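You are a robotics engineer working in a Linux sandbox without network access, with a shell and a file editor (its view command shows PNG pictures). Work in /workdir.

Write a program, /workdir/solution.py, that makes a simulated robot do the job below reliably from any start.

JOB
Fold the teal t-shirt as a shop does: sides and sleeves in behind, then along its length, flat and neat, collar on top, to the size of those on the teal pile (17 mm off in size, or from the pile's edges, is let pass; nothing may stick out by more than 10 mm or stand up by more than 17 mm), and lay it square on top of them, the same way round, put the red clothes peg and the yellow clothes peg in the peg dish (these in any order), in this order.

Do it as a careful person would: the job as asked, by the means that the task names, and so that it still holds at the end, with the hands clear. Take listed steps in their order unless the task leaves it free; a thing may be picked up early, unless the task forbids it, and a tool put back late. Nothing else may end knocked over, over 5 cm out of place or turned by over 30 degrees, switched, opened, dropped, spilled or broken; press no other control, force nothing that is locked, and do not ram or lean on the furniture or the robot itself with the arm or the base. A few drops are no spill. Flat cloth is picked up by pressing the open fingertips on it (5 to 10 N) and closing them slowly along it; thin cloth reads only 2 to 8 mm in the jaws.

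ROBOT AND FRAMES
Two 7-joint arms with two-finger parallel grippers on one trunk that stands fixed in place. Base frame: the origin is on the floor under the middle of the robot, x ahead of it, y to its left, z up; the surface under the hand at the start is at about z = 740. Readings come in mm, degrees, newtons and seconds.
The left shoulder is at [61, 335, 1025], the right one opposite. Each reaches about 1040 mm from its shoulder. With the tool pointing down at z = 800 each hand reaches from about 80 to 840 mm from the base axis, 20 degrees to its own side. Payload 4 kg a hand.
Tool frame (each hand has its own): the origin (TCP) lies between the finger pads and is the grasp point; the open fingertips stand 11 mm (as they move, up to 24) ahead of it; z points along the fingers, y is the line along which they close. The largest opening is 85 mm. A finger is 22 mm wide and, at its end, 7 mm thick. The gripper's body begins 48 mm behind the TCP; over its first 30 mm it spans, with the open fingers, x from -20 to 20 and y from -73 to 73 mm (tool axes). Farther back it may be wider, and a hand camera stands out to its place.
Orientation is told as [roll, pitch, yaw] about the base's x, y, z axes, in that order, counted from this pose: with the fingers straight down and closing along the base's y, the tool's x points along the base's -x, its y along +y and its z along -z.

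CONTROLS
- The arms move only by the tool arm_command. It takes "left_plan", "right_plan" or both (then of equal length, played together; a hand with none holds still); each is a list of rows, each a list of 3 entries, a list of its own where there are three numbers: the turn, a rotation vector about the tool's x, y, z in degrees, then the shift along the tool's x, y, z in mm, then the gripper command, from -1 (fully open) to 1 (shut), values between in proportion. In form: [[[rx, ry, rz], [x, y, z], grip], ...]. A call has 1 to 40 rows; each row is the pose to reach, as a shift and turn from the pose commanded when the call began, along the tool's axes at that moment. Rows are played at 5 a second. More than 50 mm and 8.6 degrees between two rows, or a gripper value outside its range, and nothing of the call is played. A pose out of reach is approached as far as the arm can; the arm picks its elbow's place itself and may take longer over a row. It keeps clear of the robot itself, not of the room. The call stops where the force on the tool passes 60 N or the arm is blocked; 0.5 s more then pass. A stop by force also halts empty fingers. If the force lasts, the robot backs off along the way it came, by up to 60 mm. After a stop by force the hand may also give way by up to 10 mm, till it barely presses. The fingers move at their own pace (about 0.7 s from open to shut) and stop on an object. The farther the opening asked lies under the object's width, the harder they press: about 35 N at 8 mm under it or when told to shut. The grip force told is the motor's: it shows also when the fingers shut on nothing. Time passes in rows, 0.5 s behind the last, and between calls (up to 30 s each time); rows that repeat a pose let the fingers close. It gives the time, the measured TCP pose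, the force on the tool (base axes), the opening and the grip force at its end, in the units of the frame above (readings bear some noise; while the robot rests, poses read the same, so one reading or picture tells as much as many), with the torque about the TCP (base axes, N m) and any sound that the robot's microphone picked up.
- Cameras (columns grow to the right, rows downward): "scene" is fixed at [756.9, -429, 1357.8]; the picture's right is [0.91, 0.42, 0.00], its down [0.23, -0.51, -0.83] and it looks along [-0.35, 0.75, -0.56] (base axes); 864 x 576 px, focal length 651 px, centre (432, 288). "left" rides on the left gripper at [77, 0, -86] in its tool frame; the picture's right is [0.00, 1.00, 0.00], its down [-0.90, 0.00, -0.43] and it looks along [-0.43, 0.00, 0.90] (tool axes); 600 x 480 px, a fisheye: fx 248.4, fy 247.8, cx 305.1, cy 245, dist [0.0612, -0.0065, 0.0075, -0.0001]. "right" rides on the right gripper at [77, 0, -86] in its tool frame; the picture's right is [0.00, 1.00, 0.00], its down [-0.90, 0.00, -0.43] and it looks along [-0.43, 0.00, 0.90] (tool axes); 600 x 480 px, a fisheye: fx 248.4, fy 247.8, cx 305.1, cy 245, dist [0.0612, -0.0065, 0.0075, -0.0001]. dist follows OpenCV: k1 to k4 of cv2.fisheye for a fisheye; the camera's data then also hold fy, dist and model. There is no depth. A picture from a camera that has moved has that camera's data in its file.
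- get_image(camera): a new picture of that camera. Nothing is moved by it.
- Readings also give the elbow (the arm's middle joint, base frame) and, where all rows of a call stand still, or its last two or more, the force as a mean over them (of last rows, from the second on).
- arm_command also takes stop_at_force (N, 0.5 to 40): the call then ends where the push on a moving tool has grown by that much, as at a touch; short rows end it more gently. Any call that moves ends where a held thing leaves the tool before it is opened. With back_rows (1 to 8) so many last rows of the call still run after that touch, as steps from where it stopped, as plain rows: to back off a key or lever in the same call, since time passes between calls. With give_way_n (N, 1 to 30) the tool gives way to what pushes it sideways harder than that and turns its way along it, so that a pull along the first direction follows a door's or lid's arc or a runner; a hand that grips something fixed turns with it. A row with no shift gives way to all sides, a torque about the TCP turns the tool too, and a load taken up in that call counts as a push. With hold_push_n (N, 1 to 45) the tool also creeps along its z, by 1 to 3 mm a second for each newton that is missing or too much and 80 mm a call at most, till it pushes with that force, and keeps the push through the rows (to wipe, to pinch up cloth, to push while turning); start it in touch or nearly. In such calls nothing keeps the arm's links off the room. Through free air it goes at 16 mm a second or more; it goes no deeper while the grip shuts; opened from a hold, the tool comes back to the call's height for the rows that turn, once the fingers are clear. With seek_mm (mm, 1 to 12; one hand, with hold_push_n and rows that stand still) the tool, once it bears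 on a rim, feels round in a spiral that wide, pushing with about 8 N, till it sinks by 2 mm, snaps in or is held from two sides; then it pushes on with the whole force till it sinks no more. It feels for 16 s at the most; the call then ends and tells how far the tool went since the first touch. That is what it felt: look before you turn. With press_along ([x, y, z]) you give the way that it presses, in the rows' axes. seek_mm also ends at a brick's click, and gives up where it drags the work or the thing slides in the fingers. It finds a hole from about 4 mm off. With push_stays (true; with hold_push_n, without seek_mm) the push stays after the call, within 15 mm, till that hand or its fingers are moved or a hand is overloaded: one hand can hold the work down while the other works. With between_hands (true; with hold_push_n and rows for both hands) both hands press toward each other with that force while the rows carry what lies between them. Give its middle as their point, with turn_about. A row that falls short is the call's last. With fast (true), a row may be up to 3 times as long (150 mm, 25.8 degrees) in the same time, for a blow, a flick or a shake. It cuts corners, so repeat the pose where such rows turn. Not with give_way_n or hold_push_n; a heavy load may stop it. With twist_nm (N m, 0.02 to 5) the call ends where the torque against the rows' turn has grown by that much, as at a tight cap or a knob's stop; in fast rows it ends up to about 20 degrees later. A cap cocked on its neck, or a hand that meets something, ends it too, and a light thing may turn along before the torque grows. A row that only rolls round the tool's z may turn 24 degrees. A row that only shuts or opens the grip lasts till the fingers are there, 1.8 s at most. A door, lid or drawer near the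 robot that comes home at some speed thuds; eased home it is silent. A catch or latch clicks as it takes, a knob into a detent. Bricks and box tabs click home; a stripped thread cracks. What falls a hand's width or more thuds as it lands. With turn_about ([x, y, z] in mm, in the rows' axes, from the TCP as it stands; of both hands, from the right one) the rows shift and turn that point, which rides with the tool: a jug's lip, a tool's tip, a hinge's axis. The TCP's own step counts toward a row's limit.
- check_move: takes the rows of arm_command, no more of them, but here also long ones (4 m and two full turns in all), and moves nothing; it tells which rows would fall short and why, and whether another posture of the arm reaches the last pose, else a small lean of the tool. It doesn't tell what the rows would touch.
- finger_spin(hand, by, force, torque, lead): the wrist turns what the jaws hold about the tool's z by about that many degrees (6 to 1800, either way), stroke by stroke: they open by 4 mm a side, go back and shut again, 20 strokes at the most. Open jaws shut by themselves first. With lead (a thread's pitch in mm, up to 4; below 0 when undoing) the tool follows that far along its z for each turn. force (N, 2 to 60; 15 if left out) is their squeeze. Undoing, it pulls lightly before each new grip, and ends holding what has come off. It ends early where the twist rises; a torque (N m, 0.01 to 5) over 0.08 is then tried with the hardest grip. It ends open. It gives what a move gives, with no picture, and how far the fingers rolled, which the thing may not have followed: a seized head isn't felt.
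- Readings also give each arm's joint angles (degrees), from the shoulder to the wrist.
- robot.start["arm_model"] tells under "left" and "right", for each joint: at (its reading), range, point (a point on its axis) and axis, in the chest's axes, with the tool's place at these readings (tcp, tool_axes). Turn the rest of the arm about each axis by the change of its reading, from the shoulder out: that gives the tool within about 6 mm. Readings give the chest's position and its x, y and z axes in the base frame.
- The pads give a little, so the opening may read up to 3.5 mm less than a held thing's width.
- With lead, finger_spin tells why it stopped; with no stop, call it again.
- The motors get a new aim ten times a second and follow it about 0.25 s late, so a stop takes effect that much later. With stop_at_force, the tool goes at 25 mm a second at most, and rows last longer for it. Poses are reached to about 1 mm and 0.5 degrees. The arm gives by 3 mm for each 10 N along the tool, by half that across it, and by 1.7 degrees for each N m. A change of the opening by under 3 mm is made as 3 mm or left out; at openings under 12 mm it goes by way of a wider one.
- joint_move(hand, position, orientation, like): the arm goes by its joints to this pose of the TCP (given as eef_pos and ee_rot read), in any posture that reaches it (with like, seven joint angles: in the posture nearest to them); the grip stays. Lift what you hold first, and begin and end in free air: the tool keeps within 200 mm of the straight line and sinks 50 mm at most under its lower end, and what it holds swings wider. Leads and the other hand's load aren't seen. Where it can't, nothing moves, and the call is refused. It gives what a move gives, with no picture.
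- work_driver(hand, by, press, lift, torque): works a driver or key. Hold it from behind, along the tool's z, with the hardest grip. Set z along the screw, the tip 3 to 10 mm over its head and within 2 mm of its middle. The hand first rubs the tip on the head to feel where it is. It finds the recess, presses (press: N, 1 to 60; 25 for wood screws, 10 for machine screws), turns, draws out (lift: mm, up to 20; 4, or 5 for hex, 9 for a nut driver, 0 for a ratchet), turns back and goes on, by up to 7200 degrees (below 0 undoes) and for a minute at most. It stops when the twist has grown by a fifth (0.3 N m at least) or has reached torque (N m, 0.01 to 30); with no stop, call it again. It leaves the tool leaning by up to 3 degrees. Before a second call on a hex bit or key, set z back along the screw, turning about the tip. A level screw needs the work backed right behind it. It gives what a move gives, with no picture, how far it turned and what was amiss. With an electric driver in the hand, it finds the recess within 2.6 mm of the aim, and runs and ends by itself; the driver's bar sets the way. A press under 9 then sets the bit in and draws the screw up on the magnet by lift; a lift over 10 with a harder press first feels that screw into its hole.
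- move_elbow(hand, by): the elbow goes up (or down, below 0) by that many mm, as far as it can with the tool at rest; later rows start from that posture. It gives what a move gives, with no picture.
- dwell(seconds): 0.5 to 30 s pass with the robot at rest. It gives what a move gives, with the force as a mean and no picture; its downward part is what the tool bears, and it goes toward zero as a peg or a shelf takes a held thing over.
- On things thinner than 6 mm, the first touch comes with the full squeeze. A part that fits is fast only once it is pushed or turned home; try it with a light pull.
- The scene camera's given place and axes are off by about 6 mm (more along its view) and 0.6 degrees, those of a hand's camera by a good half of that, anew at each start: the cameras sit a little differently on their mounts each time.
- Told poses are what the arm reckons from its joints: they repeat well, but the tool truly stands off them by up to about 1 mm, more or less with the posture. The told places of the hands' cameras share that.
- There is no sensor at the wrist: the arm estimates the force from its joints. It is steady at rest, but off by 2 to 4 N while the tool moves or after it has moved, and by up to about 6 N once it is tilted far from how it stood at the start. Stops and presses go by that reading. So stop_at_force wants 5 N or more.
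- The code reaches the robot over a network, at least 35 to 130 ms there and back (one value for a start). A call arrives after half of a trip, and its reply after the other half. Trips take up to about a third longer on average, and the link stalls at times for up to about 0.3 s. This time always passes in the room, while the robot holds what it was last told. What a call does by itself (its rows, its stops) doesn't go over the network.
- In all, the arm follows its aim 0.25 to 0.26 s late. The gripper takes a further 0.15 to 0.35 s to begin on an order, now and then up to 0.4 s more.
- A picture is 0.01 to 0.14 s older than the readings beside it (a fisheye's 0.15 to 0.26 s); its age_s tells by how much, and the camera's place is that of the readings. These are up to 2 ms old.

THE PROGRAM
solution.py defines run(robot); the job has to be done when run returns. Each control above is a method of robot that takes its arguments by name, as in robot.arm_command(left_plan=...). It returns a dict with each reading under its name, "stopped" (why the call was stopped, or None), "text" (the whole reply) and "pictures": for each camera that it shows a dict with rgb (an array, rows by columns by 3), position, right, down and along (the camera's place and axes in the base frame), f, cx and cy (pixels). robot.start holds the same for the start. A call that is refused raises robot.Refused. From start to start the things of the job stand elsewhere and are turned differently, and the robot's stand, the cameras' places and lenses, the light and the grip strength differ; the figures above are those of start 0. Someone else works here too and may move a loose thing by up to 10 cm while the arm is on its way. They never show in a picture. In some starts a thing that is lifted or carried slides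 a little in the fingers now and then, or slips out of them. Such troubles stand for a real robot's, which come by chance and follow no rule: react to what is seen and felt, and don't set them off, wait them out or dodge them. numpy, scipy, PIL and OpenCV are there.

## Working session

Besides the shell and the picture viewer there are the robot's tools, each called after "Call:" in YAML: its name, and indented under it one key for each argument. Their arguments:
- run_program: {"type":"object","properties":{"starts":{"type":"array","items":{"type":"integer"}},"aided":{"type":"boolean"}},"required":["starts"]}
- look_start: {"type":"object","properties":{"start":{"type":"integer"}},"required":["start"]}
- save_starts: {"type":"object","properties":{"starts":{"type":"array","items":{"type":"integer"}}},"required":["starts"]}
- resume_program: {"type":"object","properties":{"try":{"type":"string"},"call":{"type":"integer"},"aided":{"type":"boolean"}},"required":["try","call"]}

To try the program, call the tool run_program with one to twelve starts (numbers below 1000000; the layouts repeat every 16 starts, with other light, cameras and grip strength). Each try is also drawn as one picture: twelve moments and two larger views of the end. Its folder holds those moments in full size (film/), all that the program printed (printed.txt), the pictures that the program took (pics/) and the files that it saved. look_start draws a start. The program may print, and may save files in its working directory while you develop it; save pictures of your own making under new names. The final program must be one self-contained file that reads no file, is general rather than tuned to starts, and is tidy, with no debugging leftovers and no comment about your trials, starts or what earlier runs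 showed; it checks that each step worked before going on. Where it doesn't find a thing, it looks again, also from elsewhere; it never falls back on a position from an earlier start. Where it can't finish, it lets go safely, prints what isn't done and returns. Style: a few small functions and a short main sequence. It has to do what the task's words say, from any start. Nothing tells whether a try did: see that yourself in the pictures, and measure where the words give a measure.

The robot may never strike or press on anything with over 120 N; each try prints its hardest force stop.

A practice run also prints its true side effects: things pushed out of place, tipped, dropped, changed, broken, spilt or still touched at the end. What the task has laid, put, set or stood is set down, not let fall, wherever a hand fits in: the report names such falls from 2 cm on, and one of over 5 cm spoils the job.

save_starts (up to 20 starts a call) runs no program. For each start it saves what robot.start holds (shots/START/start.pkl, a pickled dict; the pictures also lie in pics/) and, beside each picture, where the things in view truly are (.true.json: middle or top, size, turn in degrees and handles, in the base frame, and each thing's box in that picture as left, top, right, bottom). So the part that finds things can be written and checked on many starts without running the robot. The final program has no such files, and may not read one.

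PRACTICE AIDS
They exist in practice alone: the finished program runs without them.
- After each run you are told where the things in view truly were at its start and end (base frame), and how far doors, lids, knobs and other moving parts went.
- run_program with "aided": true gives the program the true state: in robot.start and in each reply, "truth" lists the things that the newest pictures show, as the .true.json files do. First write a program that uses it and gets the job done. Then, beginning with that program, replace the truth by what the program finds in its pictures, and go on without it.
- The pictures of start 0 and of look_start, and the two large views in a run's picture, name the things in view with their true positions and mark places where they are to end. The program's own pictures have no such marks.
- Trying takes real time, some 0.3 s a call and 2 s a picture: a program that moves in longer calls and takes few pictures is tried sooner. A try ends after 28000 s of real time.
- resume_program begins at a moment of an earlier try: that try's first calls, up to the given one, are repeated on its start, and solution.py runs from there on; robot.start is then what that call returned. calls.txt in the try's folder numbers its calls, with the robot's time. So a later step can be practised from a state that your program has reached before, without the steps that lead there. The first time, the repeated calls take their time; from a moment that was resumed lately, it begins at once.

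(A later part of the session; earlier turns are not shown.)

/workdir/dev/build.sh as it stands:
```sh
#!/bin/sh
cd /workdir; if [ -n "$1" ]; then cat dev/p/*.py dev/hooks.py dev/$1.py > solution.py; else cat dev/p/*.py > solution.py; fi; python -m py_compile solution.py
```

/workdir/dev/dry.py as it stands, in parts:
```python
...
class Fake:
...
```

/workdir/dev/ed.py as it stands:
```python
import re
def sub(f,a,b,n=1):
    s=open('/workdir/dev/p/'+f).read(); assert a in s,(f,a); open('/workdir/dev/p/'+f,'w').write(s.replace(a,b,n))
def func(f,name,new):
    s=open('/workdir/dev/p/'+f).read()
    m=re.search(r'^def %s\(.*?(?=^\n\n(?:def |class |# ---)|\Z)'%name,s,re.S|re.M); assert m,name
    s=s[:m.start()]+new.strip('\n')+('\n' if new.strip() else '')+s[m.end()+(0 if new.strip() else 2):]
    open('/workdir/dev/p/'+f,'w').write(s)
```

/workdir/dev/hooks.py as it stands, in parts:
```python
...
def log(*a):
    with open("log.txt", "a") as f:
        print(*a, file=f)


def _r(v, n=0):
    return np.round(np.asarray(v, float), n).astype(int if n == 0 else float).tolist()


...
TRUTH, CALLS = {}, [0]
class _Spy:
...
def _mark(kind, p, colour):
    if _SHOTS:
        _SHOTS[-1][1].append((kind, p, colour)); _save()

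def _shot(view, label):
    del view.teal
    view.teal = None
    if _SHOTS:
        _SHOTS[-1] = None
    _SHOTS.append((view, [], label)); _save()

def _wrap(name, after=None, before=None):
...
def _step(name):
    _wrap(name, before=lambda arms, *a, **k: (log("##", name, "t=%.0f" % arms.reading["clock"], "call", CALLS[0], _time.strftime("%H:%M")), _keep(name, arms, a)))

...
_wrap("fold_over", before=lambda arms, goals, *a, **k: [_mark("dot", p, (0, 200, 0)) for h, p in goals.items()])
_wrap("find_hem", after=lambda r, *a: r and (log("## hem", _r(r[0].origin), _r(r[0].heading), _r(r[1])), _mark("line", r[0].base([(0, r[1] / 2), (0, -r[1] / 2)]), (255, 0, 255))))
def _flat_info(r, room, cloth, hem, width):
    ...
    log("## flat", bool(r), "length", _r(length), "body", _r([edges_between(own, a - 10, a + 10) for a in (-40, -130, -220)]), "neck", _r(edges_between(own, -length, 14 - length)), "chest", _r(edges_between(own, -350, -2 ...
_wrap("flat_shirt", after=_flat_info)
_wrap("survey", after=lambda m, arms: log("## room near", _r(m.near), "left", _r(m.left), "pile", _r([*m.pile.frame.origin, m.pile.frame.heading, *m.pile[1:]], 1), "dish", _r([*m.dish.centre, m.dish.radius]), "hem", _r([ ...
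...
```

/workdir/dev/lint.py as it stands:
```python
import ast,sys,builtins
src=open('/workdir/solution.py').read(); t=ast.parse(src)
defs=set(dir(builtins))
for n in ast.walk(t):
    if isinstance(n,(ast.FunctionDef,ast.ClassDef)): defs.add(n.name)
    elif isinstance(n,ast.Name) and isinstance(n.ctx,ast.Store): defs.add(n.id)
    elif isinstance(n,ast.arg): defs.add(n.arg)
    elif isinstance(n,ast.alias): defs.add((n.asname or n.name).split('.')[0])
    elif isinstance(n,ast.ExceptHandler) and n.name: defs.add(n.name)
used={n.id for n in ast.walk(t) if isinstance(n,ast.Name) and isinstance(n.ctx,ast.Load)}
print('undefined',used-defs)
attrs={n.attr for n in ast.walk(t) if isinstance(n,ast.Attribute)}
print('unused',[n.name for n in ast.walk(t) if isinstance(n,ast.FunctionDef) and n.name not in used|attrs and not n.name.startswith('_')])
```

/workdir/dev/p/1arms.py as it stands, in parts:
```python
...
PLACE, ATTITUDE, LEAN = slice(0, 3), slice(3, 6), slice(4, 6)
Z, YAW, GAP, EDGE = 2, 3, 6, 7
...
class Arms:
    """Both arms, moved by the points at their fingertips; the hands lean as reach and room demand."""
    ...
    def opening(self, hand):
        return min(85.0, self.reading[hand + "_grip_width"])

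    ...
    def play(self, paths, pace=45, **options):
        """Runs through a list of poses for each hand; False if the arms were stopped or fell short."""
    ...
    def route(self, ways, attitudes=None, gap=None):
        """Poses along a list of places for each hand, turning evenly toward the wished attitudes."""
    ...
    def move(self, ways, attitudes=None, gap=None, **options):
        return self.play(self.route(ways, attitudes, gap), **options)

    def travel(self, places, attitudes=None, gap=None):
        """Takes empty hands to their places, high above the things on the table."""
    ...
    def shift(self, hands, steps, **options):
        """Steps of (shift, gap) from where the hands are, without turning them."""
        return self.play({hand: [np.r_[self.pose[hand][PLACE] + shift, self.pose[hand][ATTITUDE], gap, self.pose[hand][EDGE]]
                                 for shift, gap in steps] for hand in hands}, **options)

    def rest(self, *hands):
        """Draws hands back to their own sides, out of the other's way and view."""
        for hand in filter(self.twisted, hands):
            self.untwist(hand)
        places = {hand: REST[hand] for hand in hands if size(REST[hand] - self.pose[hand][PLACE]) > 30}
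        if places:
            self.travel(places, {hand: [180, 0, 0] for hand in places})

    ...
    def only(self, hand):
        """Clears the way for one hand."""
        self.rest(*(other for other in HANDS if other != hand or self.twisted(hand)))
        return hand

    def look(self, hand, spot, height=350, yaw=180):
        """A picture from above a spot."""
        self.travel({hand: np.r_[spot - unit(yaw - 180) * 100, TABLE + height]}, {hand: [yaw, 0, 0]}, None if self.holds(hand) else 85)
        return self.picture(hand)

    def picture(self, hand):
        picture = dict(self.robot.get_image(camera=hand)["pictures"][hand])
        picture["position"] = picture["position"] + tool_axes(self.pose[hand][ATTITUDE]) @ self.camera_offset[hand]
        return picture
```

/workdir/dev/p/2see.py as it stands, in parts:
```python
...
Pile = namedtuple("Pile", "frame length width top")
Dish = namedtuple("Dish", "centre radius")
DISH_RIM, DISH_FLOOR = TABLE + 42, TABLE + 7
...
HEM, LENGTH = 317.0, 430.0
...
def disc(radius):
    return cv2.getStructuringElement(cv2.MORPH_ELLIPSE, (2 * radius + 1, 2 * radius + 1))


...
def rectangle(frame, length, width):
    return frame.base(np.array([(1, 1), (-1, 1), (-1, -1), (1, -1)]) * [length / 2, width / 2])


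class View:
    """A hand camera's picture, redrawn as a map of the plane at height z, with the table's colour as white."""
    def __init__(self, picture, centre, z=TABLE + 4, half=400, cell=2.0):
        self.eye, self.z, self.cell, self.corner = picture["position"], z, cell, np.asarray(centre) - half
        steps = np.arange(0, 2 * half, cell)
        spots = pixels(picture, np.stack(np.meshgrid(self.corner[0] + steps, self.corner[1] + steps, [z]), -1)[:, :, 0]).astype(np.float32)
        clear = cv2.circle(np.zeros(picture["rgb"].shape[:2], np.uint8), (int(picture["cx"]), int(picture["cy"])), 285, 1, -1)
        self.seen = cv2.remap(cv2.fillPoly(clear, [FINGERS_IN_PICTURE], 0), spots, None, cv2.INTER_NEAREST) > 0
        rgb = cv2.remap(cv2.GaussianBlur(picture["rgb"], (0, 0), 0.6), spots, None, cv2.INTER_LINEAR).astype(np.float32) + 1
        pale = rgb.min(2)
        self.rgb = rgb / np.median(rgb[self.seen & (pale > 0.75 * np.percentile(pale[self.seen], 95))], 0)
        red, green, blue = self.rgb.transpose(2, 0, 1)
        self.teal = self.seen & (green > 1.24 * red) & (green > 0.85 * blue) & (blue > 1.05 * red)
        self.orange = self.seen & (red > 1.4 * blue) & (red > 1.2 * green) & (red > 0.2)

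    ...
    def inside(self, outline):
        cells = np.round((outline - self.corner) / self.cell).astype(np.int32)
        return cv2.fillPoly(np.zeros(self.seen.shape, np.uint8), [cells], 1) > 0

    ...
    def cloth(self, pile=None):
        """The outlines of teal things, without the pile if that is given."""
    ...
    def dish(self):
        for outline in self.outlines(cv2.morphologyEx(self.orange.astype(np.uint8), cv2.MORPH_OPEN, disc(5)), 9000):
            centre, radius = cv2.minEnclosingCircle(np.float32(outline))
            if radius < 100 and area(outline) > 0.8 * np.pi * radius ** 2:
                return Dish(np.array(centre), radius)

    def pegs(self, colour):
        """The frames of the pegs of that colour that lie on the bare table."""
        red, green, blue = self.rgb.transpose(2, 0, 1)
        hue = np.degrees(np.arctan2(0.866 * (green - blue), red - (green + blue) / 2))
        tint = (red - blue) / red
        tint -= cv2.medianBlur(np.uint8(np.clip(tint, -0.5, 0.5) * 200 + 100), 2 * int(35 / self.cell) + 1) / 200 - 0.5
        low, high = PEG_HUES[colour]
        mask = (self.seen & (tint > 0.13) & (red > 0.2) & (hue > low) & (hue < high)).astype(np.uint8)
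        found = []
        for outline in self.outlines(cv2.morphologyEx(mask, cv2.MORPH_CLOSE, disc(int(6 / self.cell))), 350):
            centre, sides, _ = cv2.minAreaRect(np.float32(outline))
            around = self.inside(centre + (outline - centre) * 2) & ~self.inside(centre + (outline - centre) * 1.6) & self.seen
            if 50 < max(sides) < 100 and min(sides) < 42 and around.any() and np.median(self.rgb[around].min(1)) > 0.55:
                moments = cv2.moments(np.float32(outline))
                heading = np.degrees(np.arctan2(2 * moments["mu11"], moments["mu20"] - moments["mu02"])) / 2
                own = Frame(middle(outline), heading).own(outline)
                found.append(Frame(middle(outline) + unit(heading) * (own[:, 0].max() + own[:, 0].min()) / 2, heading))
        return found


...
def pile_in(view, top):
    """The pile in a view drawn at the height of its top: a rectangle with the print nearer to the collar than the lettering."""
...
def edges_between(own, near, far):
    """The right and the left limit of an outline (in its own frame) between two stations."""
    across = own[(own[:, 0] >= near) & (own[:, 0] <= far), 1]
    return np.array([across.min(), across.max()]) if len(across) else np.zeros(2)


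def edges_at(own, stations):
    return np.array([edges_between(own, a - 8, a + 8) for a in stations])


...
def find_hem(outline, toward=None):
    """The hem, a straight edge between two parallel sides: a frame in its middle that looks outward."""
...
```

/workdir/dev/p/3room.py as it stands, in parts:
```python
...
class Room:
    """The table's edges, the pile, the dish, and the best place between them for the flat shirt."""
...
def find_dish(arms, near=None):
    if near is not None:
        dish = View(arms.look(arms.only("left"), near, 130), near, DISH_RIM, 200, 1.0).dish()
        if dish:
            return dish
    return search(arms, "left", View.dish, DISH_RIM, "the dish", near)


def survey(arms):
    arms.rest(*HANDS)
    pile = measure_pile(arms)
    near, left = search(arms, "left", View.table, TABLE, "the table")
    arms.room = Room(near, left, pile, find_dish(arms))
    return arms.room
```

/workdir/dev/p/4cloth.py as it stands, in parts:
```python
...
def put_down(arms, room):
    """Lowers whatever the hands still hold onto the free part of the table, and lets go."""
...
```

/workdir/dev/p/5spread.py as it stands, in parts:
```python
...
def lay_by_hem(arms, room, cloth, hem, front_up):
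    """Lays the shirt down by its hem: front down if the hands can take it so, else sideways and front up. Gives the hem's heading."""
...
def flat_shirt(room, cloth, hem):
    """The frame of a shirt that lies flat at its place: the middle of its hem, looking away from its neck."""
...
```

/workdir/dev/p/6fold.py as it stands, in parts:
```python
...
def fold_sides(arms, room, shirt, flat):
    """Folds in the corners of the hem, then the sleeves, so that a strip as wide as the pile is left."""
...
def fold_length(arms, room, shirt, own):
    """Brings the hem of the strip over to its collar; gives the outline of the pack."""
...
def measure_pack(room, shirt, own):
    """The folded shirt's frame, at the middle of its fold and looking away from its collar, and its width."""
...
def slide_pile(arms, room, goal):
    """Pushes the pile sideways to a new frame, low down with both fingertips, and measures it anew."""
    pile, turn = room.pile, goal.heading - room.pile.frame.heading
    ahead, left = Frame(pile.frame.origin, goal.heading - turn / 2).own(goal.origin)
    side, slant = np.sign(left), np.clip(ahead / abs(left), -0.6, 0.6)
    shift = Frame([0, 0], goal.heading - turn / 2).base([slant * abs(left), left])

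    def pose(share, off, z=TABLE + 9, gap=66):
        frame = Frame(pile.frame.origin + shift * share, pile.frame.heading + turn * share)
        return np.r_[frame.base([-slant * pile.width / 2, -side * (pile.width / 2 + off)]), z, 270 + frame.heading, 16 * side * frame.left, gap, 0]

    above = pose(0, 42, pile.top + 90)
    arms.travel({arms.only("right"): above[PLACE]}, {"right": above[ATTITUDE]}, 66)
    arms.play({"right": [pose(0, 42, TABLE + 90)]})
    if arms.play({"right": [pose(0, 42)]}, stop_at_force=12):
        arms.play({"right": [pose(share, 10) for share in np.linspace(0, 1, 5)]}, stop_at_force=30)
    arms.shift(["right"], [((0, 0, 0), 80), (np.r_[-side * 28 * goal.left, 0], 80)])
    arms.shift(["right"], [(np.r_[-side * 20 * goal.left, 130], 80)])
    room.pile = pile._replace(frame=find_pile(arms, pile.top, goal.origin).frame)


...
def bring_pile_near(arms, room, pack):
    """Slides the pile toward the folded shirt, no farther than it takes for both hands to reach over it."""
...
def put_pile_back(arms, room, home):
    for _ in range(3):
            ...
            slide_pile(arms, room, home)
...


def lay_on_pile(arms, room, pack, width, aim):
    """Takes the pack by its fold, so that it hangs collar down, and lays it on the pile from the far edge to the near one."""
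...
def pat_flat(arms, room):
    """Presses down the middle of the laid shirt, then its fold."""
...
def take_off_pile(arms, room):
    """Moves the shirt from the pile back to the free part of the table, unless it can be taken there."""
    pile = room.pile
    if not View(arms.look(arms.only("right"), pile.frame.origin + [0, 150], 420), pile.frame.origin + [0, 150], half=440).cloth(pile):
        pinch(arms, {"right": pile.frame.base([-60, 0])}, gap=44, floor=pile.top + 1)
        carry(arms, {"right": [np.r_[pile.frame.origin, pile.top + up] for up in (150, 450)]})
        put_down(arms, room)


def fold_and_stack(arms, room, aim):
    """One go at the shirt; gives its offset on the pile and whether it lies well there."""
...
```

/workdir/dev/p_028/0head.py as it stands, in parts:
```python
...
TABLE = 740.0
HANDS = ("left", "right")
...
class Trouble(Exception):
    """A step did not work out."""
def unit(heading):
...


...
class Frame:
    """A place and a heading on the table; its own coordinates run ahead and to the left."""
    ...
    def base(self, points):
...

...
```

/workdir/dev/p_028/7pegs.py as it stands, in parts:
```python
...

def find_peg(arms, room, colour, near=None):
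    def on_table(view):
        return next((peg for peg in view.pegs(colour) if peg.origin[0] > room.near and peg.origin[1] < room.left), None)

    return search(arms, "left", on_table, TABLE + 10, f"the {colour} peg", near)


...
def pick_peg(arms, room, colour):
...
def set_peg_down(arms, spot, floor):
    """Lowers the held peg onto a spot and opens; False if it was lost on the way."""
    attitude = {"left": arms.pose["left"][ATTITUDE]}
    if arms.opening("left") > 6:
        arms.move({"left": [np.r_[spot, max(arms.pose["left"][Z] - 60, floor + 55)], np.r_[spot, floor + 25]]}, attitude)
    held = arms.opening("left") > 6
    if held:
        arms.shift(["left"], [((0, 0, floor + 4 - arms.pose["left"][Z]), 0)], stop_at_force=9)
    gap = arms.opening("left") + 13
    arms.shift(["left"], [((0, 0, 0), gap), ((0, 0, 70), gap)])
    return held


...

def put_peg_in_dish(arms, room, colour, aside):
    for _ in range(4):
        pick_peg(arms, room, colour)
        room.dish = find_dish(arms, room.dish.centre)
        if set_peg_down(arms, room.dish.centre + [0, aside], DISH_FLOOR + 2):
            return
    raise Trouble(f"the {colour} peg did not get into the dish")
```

View /workdir/pics/m.png

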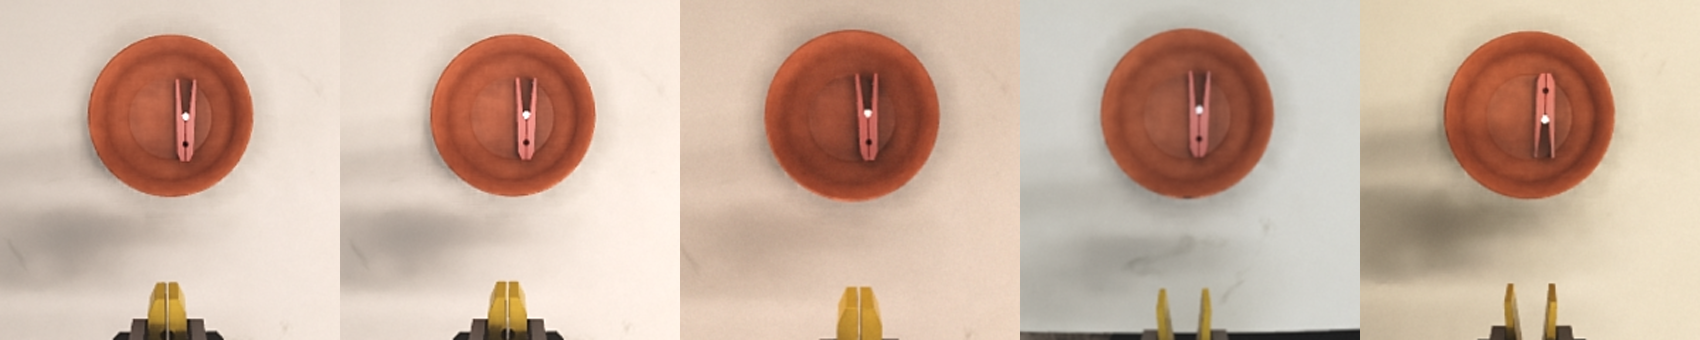

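```bash
cd /workdir && python - <<'E'
exec(open('dev/ed.py').read())
sub('2see.py','''        self.orange = self.seen''','''        self.hue = np.degrees(np.arctan2(0.866 * (green - blue), red - (green + blue) / 2))
        self.orange = self.seen''')
sub('2see.py','''        red, green, blue = self.rgb.transpose(2, 0, 1)
        hue = np.degrees(np.arctan2(0.866 * (green - blue), red - (green + blue) / 2))
        tint''','''        red, _, blue = self.rgb.transpose(2, 0, 1)
        tint''')
sub('2see.py','(hue > low) & (hue < high)','(self.hue > low) & (self.hue < high)')
sub('2see.py','''    def pegs(self, colour):''','''    def peg_in(self, dish, colour):
        """Whether something redder, or yellower, than the dish itself lies in it."""
        within = self.inside(dish.centre + unit(np.arange(0, 360, 10)) * 0.85 * dish.radius)
        off = self.hue - np.median(self.hue[within])
        differs = within & (off < -7 if colour == "red" else off > 14)
        return cv2.morphologyEx(np.uint8(differs), cv2.MORPH_OPEN, disc(1)).sum() * self.cell ** 2 > 130

    def pegs(self, colour):''')
func('7pegs.py','put_peg_in_dish','''
def lies_in_dish(arms, room, colour):
    room.dish = find_dish(arms, room.dish.centre)
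    return View(arms.picture("left"), room.dish.centre, DISH_RIM, 200, 1.0).peg_in(room.dish, colour)


def put_peg_in_dish(arms, room, colour):
    for _ in range(4):
        pick_peg(arms, room, colour)
        room.dish = find_dish(arms, room.dish.centre)
        set_peg_down(arms, room.dish.centre + [0, PEG_PLACES[colour]], DISH_FLOOR + 2)
        if lies_in_dish(arms, room, colour):
            return
    raise Trouble(f"the {colour} peg did not get into the dish")
''')
sub('7pegs.py','def find_peg(','PEG_PLACES = {"red": -15, "yellow": 15}\n\n\ndef find_peg(')
sub('7pegs.py','''; False if it was lost on the way."""''','''."""''')
sub('7pegs.py','''    held = arms.opening("left") > 6
    if held:
''','''    if arms.opening("left") > 6:
''')
sub('7pegs.py','''    return held
''','')
open('dev/p/8main.py','w').write('''

# ---------------------------------------------------------------- the job

def attempt(arms, room, step, *details):
    """Runs one step of the job; where it fails, lets go safely and tells what is not done."""
    try:
        step(arms, room, *details)
    except (Trouble, arms.robot.Refused) as trouble:
        print("Not done:", trouble)
        if step is not put_down:
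            attempt(arms, room, put_down)


def run(robot):
    arms = Arms(robot)
    try:
        room = survey(arms)
    except (Trouble, robot.Refused) as trouble:
        print("Nothing is done:", trouble)
        return
    attempt(arms, room, clear_pegs_away)
    attempt(arms, room, stack_shirt)
    attempt(arms, room, put_peg_in_dish, "red")
    attempt(arms, room, put_peg_in_dish, "yellow")
    attempt(arms, room, lambda arms, room: arms.rest(*HANDS))
''')
E
cat > dev/t4.py <<'E'
import glob,cv2,numpy as np,json
exec(open('/workdir/dev/p/0head.py').read()+open('/workdir/dev/p/1arms.py').read()+open('/workdir/dev/p/2see.py').read())
def load(f):
    p=json.load(open(f[:-4]+'.json')); p={k:(np.array(v) if isinstance(v,list) else v) for k,v in p.items()}; p['rgb']=cv2.imread(f)[...,::-1].copy(); return p
for d in sorted(glob.glob('/workdir/runs/02[4-8]*')):
    out=[]
    for f in sorted(glob.glob(d+'/pics/*_left.png'))[1:]:
        p=load(f)
        if not 1000<p['position'][2]<1100: continue
        v=View(p,p['position'][:2],DISH_RIM,200,1.0); dish=v.dish()
        if dish:
            within=v.inside(dish.centre+unit(np.arange(0,360,10))*0.85*dish.radius); off=v.hue-np.median(v.hue[within])
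            out.append([int(cv2.morphologyEx(np.uint8(within&m),cv2.MORPH_OPEN,disc(1)).sum()) for m in (off<-5,off<-7,off>14)])
    if out: print(d[-10:],out)
E
python dev/t4.py
```

```text
24_start12 [[0, 0, 0]]
24_start13 [[0, 0, 0]]
027_start0 [[0, 0, 0], [823, 657, 0]]
027_start2 [[0, 0, 0], [958, 805, 0]]
027_start5 [[0, 0, 0], [958, 774, 0]]
027_start7 [[0, 0, 0], [816, 659, 0]]
028_start0 [[0, 0, 0], [812, 656, 0]]
```

```bash
cd /workdir && python - <<'E'
exec(open('dev/ed.py').read())
sub('6fold.py','''View(arms.look(arms.only("right"), pile.frame.origin + [0, 150], 420), pile.frame.origin + [0, 150], half=440).cloth(pile)''','''View(arms.look(arms.only("right"), room.centre, 420), room.centre, half=440).cloth(pile)''')
s=open('dev/hooks.py').read()
a=s.index('_wrap("find_hem"'); b=s.index('_wrap("flat_shirt"')
s=s[:a]+'''_wrap("find_hem", after=lambda r, *a: r and (log("## hem", _r(r.origin), _r(r.heading)), _mark("line", r.base([(0, HEM / 2), (0, -HEM / 2)]), (255, 0, 255))))
def _flat_info(r, room, cloth, hem):
    own = hem.own(cloth); length = -own[:, 0].min()
    log("## flat", bool(r), "length", _r(length), "body", _r(edges_at(own, (-50, -130, -210))), "neck", _r(edges_between(own, -length, 14 - length)), "chest", _r(edges_between(own, -350, -270)))
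'''+s[b:]
s+='''
_wrap("feel_top", after=lambda r, arms, spot, top: log("## felt", _r(r, 1), "seen", _r(top, 1)))
_wrap("measure_pack", after=lambda r, *a: log("## pack", _r([*r[0].origin, r[0].heading, r[1]], 1)))
_wrap("slide_pile", after=lambda r, arms, room, goal: log("## slid", _r([*room.pile.frame.origin, room.pile.frame.heading]), "goal", _r([*goal.origin, goal.heading])))
_wrap("lies_in_dish", after=lambda r, arms, room, colour: log("## in dish", colour, r))
_wrap("put_pile_back"); _wrap("fold_and_stack"); _step("take_off_pile"); _step("pat_flat")
def _laid(r, arms, room):
    pile = room.pile
    view = View(arms.picture("right"), pile.frame.origin, pile.top + 12, 200, 1.0)
    own = pile.frame.own(view.cloth()[0]); laid = pile_in(view, pile.top)
    log("## on pile", r[1], "print", _r(r[0]), "turn", laid and _r(laid.frame.heading - pile.frame.heading, 1), "a", _r([own[:, 0].min(), own[:, 0].max()]), "edges", _r(edges_at(own, (-95, -50, 0, 50, 90))), "pile", _r([*pile.frame.origin, pile.frame.heading, pile.length, pile.width]))
    if "raw" in TRUTH:
        log("##   true", {k: _r(pile.frame.own(np.array(TRUTH["raw"][k])[..., :2])) for k in ("corners", "own_corners", "neck") if k in TRUTH["raw"]}, "top", TRUTH["raw"]["top_z"])
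    _shot(view, "pile"); _mark("line", rectangle(pile.frame, pile.length, pile.width), (0, 0, 255))
_wrap("offset_on_pile", after=_laid)
'''
open('dev/hooks.py','w').write(s)
open('dev/e21.py','w').write('''
_real_run = run
def stack_shirt(arms, room):
    fold_and_stack(arms, room, np.zeros(2))

def run(robot):
    n = [0]
    def limit(*a, **k):
        n[0] += 1
        if n[0] > 10:
            raise SystemExit
    _wrap("find_hem", after=limit)
    try:
        _real_run(_Spy(robot))
    except SystemExit:
        log("## gave up")
    log("## end", _time.strftime("%H:%M"))
''')
E
sh dev/build.sh && python dev/lint.py; cat dev/dry.py | head -60; sh dev/build.sh e21
```

```text
undefined set()
unused []
import sys,pickle,runpy,os,numpy as np
from scipy.spatial.transform import Rotation as Rot
DOWN=np.diag([-1.,1,-1])
SH={"left":np.array([60.,333,1025]),"right":np.array([60.,-333,1025])}
class Fake:
    class Refused(Exception): pass
    def __init__(s,n=0):
        s.start=pickle.load(open(f'/workdir/shots/{n}/start.pkl','rb'))
        s.r=dict(s.start); s.n=0
        for h in SH:
            s.r[h+'_ee_rot']=[0,0,180]; s.r[h+'_joint angles']=[0]*7
        s.start=dict(s.r)
    def arm_command(s,left_plan=None,right_plan=None,**o):
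        s.n+=1
        for h,plan in (("left",left_plan),("right",right_plan)):
            if plan is None: continue
            p0=np.array(s.r[h+'_eef_pos']); R0=Rot.from_euler('xyz',s.r[h+'_ee_rot'],degrees=True).as_matrix()@DOWN
            worst=None
            for rot,sh,g in plan:
                p=p0+R0@sh; R=R0@Rot.from_rotvec(rot,degrees=True).as_matrix()
                arm=p-309.5*R[:,2]-SH[h]; d=np.linalg.norm(arm)
                if not 270<d<724: worst=(p.round(),round(d))
                else:
                    al=arm/d; up=np.array([0,0,1.])-al[2]*al; b=np.arccos((d*d+314.4**2-420.8**2)/(2*d*314.4))
                    j6=np.degrees(np.arccos((np.cos(b)*al-np.sin(b)*up/np.linalg.norm(up))@R[:,2]))
                    if j6>113: worst=(p.round(),'j6',round(j6))
            if worst: print('call',s.n,h,'reach',worst)
            s.r[h+'_eef_pos']=p.tolist(); s.r[h+'_ee_rot']=Rot.from_matrix(R@DOWN).as_euler('xyz',degrees=True).tolist()
            s.r[h+'_grip_width']=max(3,(1-g)*42.5)
        s.r.update(stopped=None,text='',clock=s.r['clock']+0.5+0.2*len(left_plan or right_plan))
        return dict(s.r)
    def get_image(s,camera): return dict(s.r,pictures=s.start['pictures'],truth=[])
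    def dwell(s,seconds): return dict(s.r)
if __name__=='__main__':
    os.chdir('/tmp'); f=Fake(); runpy.run_path('/workdir/solution.py')['run'](f); print('dry ok',f.n,'calls',round(f.r['clock']),'s')
```

```bash
cd /workdir && cat > dev/t5.py <<'E'
import sys,os,pickle,glob,numpy as np
sys.path.insert(0,'/workdir/dev'); from dry import Fake
os.chdir('/tmp')
exec(''.join(open(f).read() for f in sorted(glob.glob('/workdir/dev/p/*.py'))))
flat=pickle.load(open('/workdir/runs/028_start0/state_073_fold_sides.pkl','rb'))['args'][1]
strip=pickle.load(open('/workdir/runs/031_start0/state_035_fold_length.pkl','rb'))['args'][1]
packo=pickle.load(open('/workdir/runs/031_start0/state_044_lay_on_pile.pkl','rb'))['args'][1]
for run_ in ['028_start9','028_start1','028_start11','028_start14','028_start4','028_start8','027_start5']:
    st=pickle.load(open(glob.glob(f'/workdir/runs/{run_}/state_*_spread_shirt.pkl')[0],'rb'))
    near,left,fr,rest,dish=st['room']
    f=Fake(); arms=Arms(f); arms.room=room=Room(near,left,Pile(Frame(fr[1],fr[2]),rest[0],rest[1],802),Dish(*dish))
    arms.rest(*HANDS); print(run_)
    shirt=room.hem; cloth=shirt.base(flat); hem=find_hem(cloth); assert flat_shirt(room,cloth,hem)
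    lay_by_hem(arms,room,cloth,hem,False); arms.rest(*HANDS)
    outs=iter([flat,strip,packo]); see_folds=lambda *a: next(outs)
    pack,width=measure_pack(room,shirt,fold_length(arms,room,shirt,fold_sides(arms,room,shirt,flat)))
    _s=slide_pile
    def slide_pile(arms,room,goal):
        global find_pile
        find_pile=lambda *a: room.pile._replace(frame=goal); print('  slide',room.pile.frame.origin.round(),round(room.pile.frame.heading),'->',goal.origin.round(),round(goal.heading)); _s(arms,room,goal)
    home=room.pile.frame; bring_pile_near(arms,room,pack); lay_on_pile(arms,room,pack,width,np.zeros(2)); print('  lay end',{h:arms.pose[h][3:6].round().tolist() for h in HANDS}); pat_flat(arms,room); put_down(arms,room); put_pile_back(arms,room,home); slide_pile=_s
E
python dev/t5.py
```

```text
028_start9
call 14 left reach (array([ 791., -135.,  834.]), 733)
  slide [ 576. -640.] -24 -> [ 552. -437.] -5
  lay end {'left': [85.0, 4.0, -44.0], 'right': [85.0, 20.0, 4.0]}
  slide [ 552. -437.] -5 -> [ 576. -640.] -24
028_start1
call 14 left reach (array([ 785., -152.,  834.]), 726)
  slide [ 617. -578.] 18 -> [ 571. -505.] 23
call 40 right reach (array([ 677., -702.,  847.]), 795)
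call 41 right reach (array([ 677., -702.,  766.]), 787)
call 42 right reach (array([ 647., -633.,  766.]), 726)
call 44 right reach (array([ 646., -638.,  891.]), 746)
call 45 right reach (array([ 645., -638.,  897.]), 727)
  lay end {'left': [113.0, 35.0, -31.0], 'right': [113.0, 18.0, 14.0]}
  slide [ 571. -505.] 23 -> [ 617. -578.] 18
028_start11
  slide [ 468. -631.] 29 -> [ 450. -601.] 31
  lay end {'left': [121.0, 33.0, -44.0], 'right': [121.0, 17.0, 10.0]}
  slide [ 450. -601.] 31 -> [ 468. -631.] 29
028_start14
call 14 left reach (array([ 734., -135.,  833.]), 730)
  slide [ 490. -631.] -5 -> [ 453. -535.] 4
  lay end {'left': [94.0, 11.0, -40.0], 'right': [94.0, 20.0, 8.0]}
  slide [ 453. -535.] 4 -> [ 490. -631.] -5
028_start4
  lay end {'left': [77.0, -2.0, -45.0], 'right': [77.0, 19.0, 2.0]}
028_start8
call 20 right reach (array([729.,  56., 832.]), 724)
  lay end {'left': [84.0, -2.0, -44.0], 'right': [84.0, 14.0, -2.0]}
027_start5
  lay end {'left': [64.0, -12.0, -41.0], 'right': [64.0, 0.0, 3.0]}
```

```bash
cd /workdir && ls -d runs/026* runs/024*; for d in runs/026_start1 runs/024_start1; do [ -f $d/log.txt ] && sed -n '/## slide_pile/,+12p' $d/log.txt | cut -c1-190 | head -16; done
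```

```text
runs/024_start12
runs/024_start13
runs/024_start14
runs/024_start15
runs/026_start11
runs/026_start13
runs/026_start14
runs/026_start9
```

```bash
cd /workdir && python - <<'E'
exec(open('dev/ed.py').read())
sub('6fold.py','''    def pose(share, off, z=TABLE + 9, gap=66):
        frame = Frame(pile.frame.origin + shift * share, pile.frame.heading + turn * share)
        return np.r_[frame.base([-slant * pile.width / 2, -side * (pile.width / 2 + off)]), z, 270 + frame.heading, 16 * side * frame.left, gap, 0]

    above = pose(0, 42, pile.top + 90)
    arms.travel({arms.only("right"): above[PLACE]}, {"right": above[ATTITUDE]}, 66)
    arms.play({"right": [pose(0, 42, TABLE + 90)]})
    if arms.play({"right": [pose(0, 42)]}, stop_at_force=12):
        arms.play({"right": [pose(share, 10) for share in np.linspace(0, 1, 5)]}, stop_at_force=30)
''','''    def pose(share, off, up, lean):
        frame = Frame(pile.frame.origin + shift * share, pile.frame.heading + turn * share)
        spot = frame.base([-slant * pile.width / 2, -side * (pile.width / 2 + off)])
        return np.r_[spot, TABLE + up + 0.55 * abs(lean @ frame.ahead), 270 + frame.heading, lean, 66, 0]

    wish = pose(0, 40, 40, 16 * side * pile.frame.left)
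    lean = arms.route({arms.only("right"): [wish[PLACE]]}, {"right": wish[ATTITUDE]})["right"][0][LEAN]
    arms.travel({"right": np.r_[wish[:2], pile.top + 90]}, {"right": np.r_[wish[YAW], lean]}, 66)
    arms.play({"right": [pose(0, 40, 80, lean)]})
    if arms.play({"right": [pose(0, 40, 9, lean)]}, stop_at_force=12):
        arms.play({"right": [pose(share, 10, 9, lean) for share in np.linspace(0, 1, 5)]}, stop_at_force=30)
''')
sub('6fold.py','''    arms.shift(["right"], [(np.r_[-side * 20 * goal.left, 130], 80)])
''','''    arms.move({"right": [arms.pose["right"][PLACE] + np.r_[-side * 20 * goal.left, 130]]}, {"right": arms.pose["right"][ATTITUDE]})
''')
E
sed -i "s/print('  slide',/print('  slide',/" dev/t5.py; python dev/t5.py 2>&1 | grep -v "lay end" | head -14; sh dev/build.sh e21
```

```text
028_start9
call 14 left reach (array([ 791., -135.,  834.]), 733)
  slide [ 576. -640.] -24 -> [ 552. -437.] -5
  slide [ 552. -437.] -5 -> [ 576. -640.] -24
028_start1
call 14 left reach (array([ 785., -152.,  834.]), 726)
  slide [ 617. -578.] 18 -> [ 571. -505.] 23
  slide [ 571. -505.] 23 -> [ 617. -578.] 18
028_start11
  slide [ 468. -631.] 29 -> [ 450. -601.] 31
  slide [ 450. -601.] 31 -> [ 468. -631.] 29
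028_start14
call 14 left reach (array([ 734., -135.,  833.]), 730)
  slide [ 490. -631.] -5 -> [ 453. -535.] 4
```

Call:
run_program:
  starts: [17,19,20,22,24,25,26,27,28,29,30,31]
  aided: true

```text
start 17: the program ran to its end; ended at 640 s after 236 calls; force stops 0; side effects: none; picture: runs/032_start17/film.png
truly, at the start (base frame, mm): teal t-shirt middle [646.0, -252.0, 766.0], its own corners (two of the hem, then the upper outer ends) [[665.0, -251.0, 741.0], [611.0, -212.0, 741.0], [576.0, -188.0, 745.0], [736.0, -292.0, 741.0]], the middle of its top edge [599.0, -147.0, 741.0], 24% lying open; clothes peg middle [550.0, -60.0, 747.0], turned -25.0 degrees; dish top [741.0, 118.0, 747.0], turned -108.0 degrees; clothes peg middle [525.0, 164.0, 747.0], turned -98.0 degrees; peg dish middle [741.0, 118.0, 761.0], turned -108.0 degrees; folded teal t-shirt middle [616.0, -579.0, 792.0], turned -71.0 degrees
truly, at the end (base frame, mm): teal t-shirt middle [589.0, -588.0, 817.0], its own corners (two of the hem, then the upper outer ends) [[670.0, -491.0, 805.0], [692.0, -624.0, 810.0], [634.0, -612.0, 814.0], [585.0, -552.0, 823.0]], the middle of its top edge [696.0, -553.0, 804.0], 26% lying open; clothes peg middle [742.0, 99.0, 754.0], turned 1.0 degrees; dish top [742.0, 115.0, 747.0], turned -109.0 degrees; clothes peg middle [741.0, 129.0, 754.0], turned 0.0 degrees; folded teal t-shirt middle [604.0, -582.0, 792.0], turned -75.0 degrees; folded teal t-shirt middle [610.0, -577.0, 771.0], turned -74.0 degrees; folded teal t-shirt middle [608.0, -580.0, 750.0], turned -75.0 degrees

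start 19: the program ran to its end; ended at 471 s after 203 calls; force stops 0; side effects: none; picture: runs/032_start19/film.png
truly, at the start (base frame, mm): teal t-shirt middle [543.0, -102.0, 766.0], its own corners (two of the hem, then the upper outer ends) [[562.0, -106.0, 741.0], [521.0, -54.0, 741.0], [494.0, -21.0, 745.0], [618.0, -167.0, 741.0]], the middle of its top edge [528.0, 12.0, 741.0], 24% lying open; clothes peg middle [462.0, 229.0, 747.0], turned 34.0 degrees; dish top [624.0, 329.0, 747.0], turned -124.0 degrees; clothes peg middle [328.0, 382.0, 747.0], turned -129.0 degrees; peg dish middle [624.0, 329.0, 761.0], turned -124.0 degrees
truly, at the end (base frame, mm): teal t-shirt middle [585.0, -459.0, 813.0], its own corners (two of the hem, then the upper outer ends) [[661.0, -369.0, 782.0], [664.0, -563.0, 813.0], [605.0, -485.0, 816.0], [641.0, -416.0, 809.0]], the middle of its top edge [703.0, -468.0, 804.0], 32% lying open; clothes peg middle [626.0, 310.0, 756.0], turned 0.0 degrees; dish top [626.0, 323.0, 747.0], turned -124.0 degrees; clothes peg middle [627.0, 338.0, 754.0], turned 179.0 degrees; peg dish middle [626.0, 323.0, 761.0], turned -124.0 degrees

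start 20: the program ran to its end; ended at 559 s after 218 calls; force stops 0; side effects: none; picture: runs/032_start20/film.png
truly, at the start (base frame, mm): teal t-shirt middle [549.0, -172.0, 766.0], its own corners (two of the hem, then the upper outer ends) [[568.0, -171.0, 741.0], [516.0, -130.0, 741.0], [483.0, -104.0, 745.0], [638.0, -216.0, 741.0]], the middle of its top edge [507.0, -65.0, 741.0], 24% lying open; clothes peg middle [395.0, 103.0, 747.0], turned 13.0 degrees; dish top [608.0, 227.0, 747.0], turned -107.0 degrees; clothes peg middle [408.0, 193.0, 747.0], turned 41.0 degrees; peg dish middle [608.0, 227.0, 761.0], turned -107.0 degrees
truly, at the end (base frame, mm): teal t-shirt middle [478.0, -38.0, 755.0], its own corners (two of the hem, then the upper outer ends) [[379.0, 86.0, 747.0], [399.0, -114.0, 748.0], [455.0, -70.0, 758.0], [491.0, -7.0, 759.0]], the middle of its top edge [367.0, -26.0, 742.0], 29% lying open; clothes peg middle [400.0, 309.0, 747.0], turned 0.0 degrees; dish top [609.0, 227.0, 747.0], turned -108.0 degrees; clothes peg middle [607.0, 244.0, 756.0], turned 1.0 degrees; folded teal t-shirt middle [444.0, -521.0, 792.0], turned -103.0 degrees; folded teal t-shirt middle [449.0, -524.0, 771.0], turned -102.0 degrees; peg dish middle [609.0, 227.0, 761.0], turned -108.0 degrees
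Not done: the folded t-shirt is not of the pile's size
Not done: the red peg could not be picked up

start 22: the program ran to its end; ended at 524 s after 201 calls; force stops 0; side effects: none; picture: runs/032_start22/film.png
truly, at the start (base frame, mm): teal t-shirt middle [503.0, -181.0, 766.0], its own corners (two of the hem, then the upper outer ends) [[522.0, -179.0, 741.0], [467.0, -141.0, 741.0], [432.0, -118.0, 745.0], [594.0, -219.0, 741.0]], the middle of its top edge [454.0, -77.0, 741.0], 24% lying open; clothes peg middle [417.0, 79.0, 747.0], turned 40.0 degrees; dish top [623.0, 174.0, 747.0], turned -119.0 degrees; clothes peg middle [306.0, 269.0, 747.0], turned -36.0 degrees; peg dish middle [623.0, 174.0, 761.0], turned -119.0 degrees; folded teal t-shirt middle [554.0, -492.0, 792.0], turned -86.0 degrees
truly, at the end (base frame, mm): teal t-shirt middle [535.0, -488.0, 815.0], its own corners (two of the hem, then the upper outer ends) [[602.0, -407.0, 814.0], [631.0, -546.0, 806.0], [552.0, -498.0, 810.0], [541.0, -485.0, 821.0]], the middle of its top edge [655.0, -494.0, 804.0], 29% lying open; clothes peg middle [622.0, 155.0, 754.0], turned -1.0 degrees; dish top [623.0, 172.0, 747.0], turned -119.0 degrees; clothes peg middle [622.0, 188.0, 754.0], turned 0.0 degrees; peg dish middle [623.0, 172.0, 761.0], turned -119.0 degrees

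start 24: the program ran to its end; ended at 439 s after 183 calls; force stops 0; side effects: none; picture: runs/032_start24/film.png
truly, at the start (base frame, mm): teal t-shirt middle [532.0, -43.0, 766.0], its own corners (two of the hem, then the upper outer ends) [[550.0, -50.0, 741.0], [516.0, 8.0, 741.0], [493.0, 43.0, 745.0], [599.0, -116.0, 741.0]], the middle of its top edge [531.0, 72.0, 741.0], 24% lying open; clothes peg middle [421.0, 323.0, 747.0], turned 107.0 degrees; dish top [653.0, 372.0, 747.0], turned -75.0 degrees; clothes peg middle [449.0, 419.0, 747.0], turned 172.0 degrees; peg dish middle [653.0, 372.0, 761.0], turned -75.0 degrees; folded teal t-shirt middle [613.0, -250.0, 792.0], turned -95.0 degrees; folded teal t-shirt middle [618.0, -249.0, 771.0], turned -94.0 degrees
truly, at the end (base frame, mm): teal t-shirt middle [439.0, 103.0, 753.0], its own corners (two of the hem, then the upper outer ends) [[338.0, 158.0, 749.0], [328.0, 60.0, 748.0], [391.0, 66.0, 754.0], [428.0, 163.0, 757.0]], the middle of its top edge [331.0, 103.0, 742.0], 29% lying open; clothes peg middle [651.0, 357.0, 754.0], turned 174.0 degrees; dish top [653.0, 372.0, 747.0], turned -75.0 degrees; clothes peg middle [654.0, 388.0, 756.0], turned 179.0 degrees; peg dish middle [653.0, 372.0, 761.0], turned -75.0 degrees; folded teal t-shirt middle [613.0, -250.0, 792.0], turned -95.0 degrees; folded teal t-shirt middle [618.0, -249.0, 771.0], turned -94.0 degrees; folded teal t-shirt middle [612.0, -257.0, 750.0], turned -97.0 degrees
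Not done: the folded t-shirt is not of the pile's size

start 25: the program ran to its end; ended at 595 s after 238 calls; force stops 0; side effects: none; picture: runs/032_start25/film.png
truly, at the start (base frame, mm): teal t-shirt middle [614.0, -313.0, 766.0], its own corners (two of the hem, then the upper outer ends) [[630.0, -324.0, 741.0], [610.0, -260.0, 741.0], [597.0, -220.0, 745.0], [662.0, -400.0, 741.0]], the middle of its top edge [639.0, -201.0, 741.0], 24% lying open; clothes peg middle [472.0, -69.0, 747.0], turned 143.0 degrees; dish top [652.0, 130.0, 747.0], turned -69.0 degrees; clothes peg middle [524.0, 135.0, 747.0], turned -99.0 degrees; peg dish middle [652.0, 130.0, 761.0], turned -69.0 degrees
truly, at the end (base frame, mm): teal t-shirt middle [563.0, -644.0, 814.0], its own corners (two of the hem, then the upper outer ends) [[666.0, -619.0, 807.0], [612.0, -732.0, 808.0], [611.0, -630.0, 809.0], [607.0, -671.0, 817.0]], the middle of its top edge [679.0, -683.0, 804.0], 31% lying open; clothes peg middle [653.0, 112.0, 754.0], turned 178.0 degrees; dish top [653.0, 129.0, 747.0], turned -69.0 degrees; clothes peg middle [653.0, 143.0, 754.0], turned 0.0 degrees; folded teal t-shirt middle [575.0, -647.0, 792.0], turned -108.0 degrees; folded teal t-shirt middle [581.0, -647.0, 771.0], turned -108.0 degrees; folded teal t-shirt middle [582.0, -635.0, 750.0], turned -106.0 degrees

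start 26: the program ran to its end; ended at 536 s after 222 calls; force stops 0; side effects: none; picture: runs/032_start26/film.png
truly, at the start (base frame, mm): teal t-shirt middle [579.0, -41.0, 766.0], its own corners (two of the hem, then the upper outer ends) [[595.0, -52.0, 741.0], [576.0, 12.0, 741.0], [563.0, 52.0, 745.0], [626.0, -128.0, 741.0]], the middle of its top edge [606.0, 70.0, 741.0], 24% lying open; clothes peg middle [487.0, 287.0, 747.0], turned -90.0 degrees; dish top [666.0, 310.0, 747.0], turned -88.0 degrees; clothes peg middle [424.0, 460.0, 747.0], turned -66.0 degrees; peg dish middle [666.0, 310.0, 761.0], turned -88.0 degrees
truly, at the end (base frame, mm): teal t-shirt middle [629.0, -503.0, 814.0], its own corners (two of the hem, then the upper outer ends) [[717.0, -412.0, 795.0], [678.0, -604.0, 800.0], [679.0, -480.0, 814.0], [705.0, -523.0, 812.0]], the middle of its top edge [749.0, -518.0, 790.0], 33% lying open; clothes peg middle [668.0, 290.0, 756.0], turned 1.0 degrees; dish top [668.0, 305.0, 747.0], turned -87.0 degrees; clothes peg middle [669.0, 317.0, 754.0], turned -1.0 degrees; folded teal t-shirt middle [626.0, -506.0, 792.0], turned -91.0 degrees; folded teal t-shirt middle [628.0, -503.0, 750.0], turned -92.0 degrees; peg dish middle [668.0, 305.0, 761.0], turned -87.0 degrees

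start 27: the program ran to its end; ended at 462 s after 143 calls; force stops 0; side effects: none; picture: runs/032_start27/film.png
truly, at the start (base frame, mm): teal t-shirt middle [425.0, -211.0, 766.0], its own corners (two of the hem, then the upper outer ends) [[444.0, -214.0, 741.0], [400.0, -163.0, 741.0], [372.0, -132.0, 745.0], [503.0, -271.0, 741.0]], the middle of its top edge [404.0, -98.0, 741.0], 24% lying open; clothes peg middle [279.0, 66.0, 747.0], turned -66.0 degrees; dish top [484.0, 90.0, 747.0], turned -106.0 degrees; clothes peg middle [384.0, 235.0, 747.0], turned -26.0 degrees; peg dish middle [484.0, 90.0, 761.0], turned -106.0 degrees
truly, at the end (base frame, mm): teal t-shirt middle [437.0, -199.0, 749.0], its own corners (two of the hem, then the upper outer ends) [[371.0, -436.0, 753.0], [583.0, -379.0, 742.0], [594.0, -41.0, 748.0], [461.0, -103.0, 751.0]], the middle of its top edge [344.0, -54.0, 742.0], 63% lying open; clothes peg middle [279.0, 66.0, 747.0], turned -66.0 degrees; dish top [484.0, 90.0, 747.0], turned -106.0 degrees; clothes peg middle [384.0, 235.0, 747.0], turned -26.0 degrees

start 28: the program ran to its end; ended at 528 s after 201 calls; force stops 0; side effects: none; picture: runs/032_start28/film.png
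truly, at the start (base frame, mm): teal t-shirt middle [581.0, -142.0, 766.0], its own corners (two of the hem, then the upper outer ends) [[597.0, -152.0, 741.0], [575.0, -89.0, 741.0], [560.0, -50.0, 745.0], [632.0, -227.0, 741.0]], the middle of its top edge [602.0, -29.0, 741.0], 24% lying open; clothes peg middle [403.0, 134.0, 747.0], turned -125.0 degrees; dish top [653.0, 126.0, 747.0], turned -107.0 degrees; clothes peg middle [373.0, 359.0, 747.0], turned -178.0 degrees; peg dish middle [653.0, 126.0, 761.0], turned -107.0 degrees; folded teal t-shirt middle [595.0, -442.0, 792.0], turned -66.0 degrees
truly, at the end (base frame, mm): teal t-shirt middle [569.0, -443.0, 815.0], its own corners (two of the hem, then the upper outer ends) [[620.0, -355.0, 805.0], [679.0, -493.0, 817.0], [643.0, -406.0, 810.0], [539.0, -400.0, 820.0]], the middle of its top edge [666.0, -369.0, 804.0], 29% lying open; clothes peg middle [654.0, 105.0, 754.0], turned 178.0 degrees; dish top [652.0, 122.0, 747.0], turned -108.0 degrees; clothes peg middle [651.0, 132.0, 754.0], turned 179.0 degrees; folded teal t-shirt middle [595.0, -432.0, 792.0], turned -65.0 degrees; folded teal t-shirt middle [598.0, -440.0, 771.0], turned -65.0 degrees; folded teal t-shirt middle [596.0, -447.0, 750.0], turned -68.0 degrees

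start 29: the program ran to its end; ended at 481 s after 163 calls; force stops 0; side effects: none; picture: runs/032_start29/film.png
truly, at the start (base frame, mm): teal t-shirt middle [448.0, -93.0, 766.0], its own corners (two of the hem, then the upper outer ends) [[466.0, -101.0, 741.0], [435.0, -42.0, 741.0], [414.0, -5.0, 745.0], [511.0, -170.0, 741.0]], the middle of its top edge [453.0, 21.0, 741.0], 24% lying open; clothes peg middle [454.0, 167.0, 747.0], turned -66.0 degrees; dish top [575.0, 176.0, 747.0], turned -102.0 degrees; clothes peg middle [517.0, 357.0, 747.0], turned 8.0 degrees; peg dish middle [575.0, 176.0, 761.0], turned -102.0 degrees; folded teal t-shirt middle [547.0, -396.0, 792.0], turned -63.0 degrees; folded teal t-shirt middle [549.0, -394.0, 771.0], turned -62.0 degrees; folded teal t-shirt middle [547.0, -402.0, 750.0], turned -64.0 degrees
truly, at the end (base frame, mm): teal t-shirt middle [545.0, -60.0, 746.0], its own corners (two of the hem, then the upper outer ends) [[735.0, 87.0, 757.0], [728.0, -223.0, 762.0], [448.0, -229.0, 741.0], [435.0, 134.0, 741.0]], the middle of its top edge [347.0, -46.0, 742.0], 88% lying open; clothes peg middle [441.0, 243.0, 747.0], turned 0.0 degrees; dish top [575.0, 176.0, 747.0], turned -102.0 degrees; clothes peg middle [517.0, 357.0, 747.0], turned 8.0 degrees; peg dish middle [575.0, 176.0, 761.0], turned -102.0 degrees

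start 30: the program ran to its end; ended at 573 s after 238 calls; force stops 0; side effects: none; picture: runs/032_start30/film.png
truly, at the start (base frame, mm): teal t-shirt middle [531.0, -285.0, 766.0], its own corners (two of the hem, then the upper outer ends) [[549.0, -290.0, 741.0], [509.0, -236.0, 741.0], [484.0, -203.0, 745.0], [604.0, -351.0, 741.0]], the middle of its top edge [518.0, -171.0, 741.0], 24% lying open; clothes peg middle [537.0, -11.0, 747.0], turned -150.0 degrees; dish top [623.0, 127.0, 747.0], turned -55.0 degrees; clothes peg middle [300.0, 86.0, 747.0], turned 128.0 degrees; peg dish middle [623.0, 127.0, 761.0], turned -55.0 degrees
truly, at the end (base frame, mm): teal t-shirt middle [467.0, -636.0, 815.0], its own corners (two of the hem, then the upper outer ends) [[550.0, -601.0, 810.0], [538.0, -698.0, 807.0], [506.0, -635.0, 807.0], [530.0, -630.0, 808.0]], the middle of its top edge [594.0, -671.0, 803.0], 31% lying open; clothes peg middle [625.0, 108.0, 754.0], turned -180.0 degrees; dish top [623.0, 125.0, 747.0], turned -54.0 degrees; clothes peg middle [625.0, 141.0, 754.0], turned 180.0 degrees; folded teal t-shirt middle [481.0, -638.0, 792.0], turned -95.0 degrees; folded teal t-shirt middle [486.0, -635.0, 771.0], turned -94.0 degrees; folded teal t-shirt middle [481.0, -634.0, 750.0], turned -95.0 degrees

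start 31: the program ran to its end; ended at 482 s after 210 calls; force stops 0; side effects: none; picture: runs/032_start31/film.png
truly, at the start (base frame, mm): teal t-shirt middle [557.0, -162.0, 766.0], its own corners (two of the hem, then the upper outer ends) [[575.0, -168.0, 741.0], [539.0, -112.0, 741.0], [515.0, -77.0, 745.0], [625.0, -233.0, 741.0]], the middle of its top edge [552.0, -47.0, 741.0], 24% lying open; clothes peg middle [390.0, 31.0, 747.0], turned 24.0 degrees; dish top [689.0, 220.0, 747.0], turned -59.0 degrees; clothes peg middle [472.0, 171.0, 747.0], turned -28.0 degrees; folded teal t-shirt middle [646.0, -441.0, 792.0], turned -62.0 degrees; folded teal t-shirt middle [648.0, -439.0, 771.0], turned -61.0 degrees; folded teal t-shirt middle [646.0, -447.0, 750.0], turned -64.0 degrees
truly, at the end (base frame, mm): teal t-shirt middle [470.0, -34.0, 755.0], its own corners (two of the hem, then the upper outer ends) [[385.0, 81.0, 745.0], [354.0, -93.0, 766.0], [455.0, -55.0, 773.0], [432.0, -54.0, 748.0]], the middle of its top edge [358.0, -15.0, 742.0], 29% lying open; clothes peg middle [688.0, 201.0, 754.0], turned -1.0 degrees; dish top [689.0, 218.0, 747.0], turned -61.0 degrees; clothes peg middle [688.0, 233.0, 754.0], turned 1.0 degrees; folded teal t-shirt middle [646.0, -441.0, 792.0], turned -62.0 degrees; folded teal t-shirt middle [648.0, -439.0, 771.0], turned -61.0 degrees; folded teal t-shirt middle [646.0, -447.0, 750.0], turned -64.0 degrees; peg dish middle [689.0, 218.0, 761.0], turned -61.0 degrees
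Not done: the folded t-shirt is not of the pile's size
```

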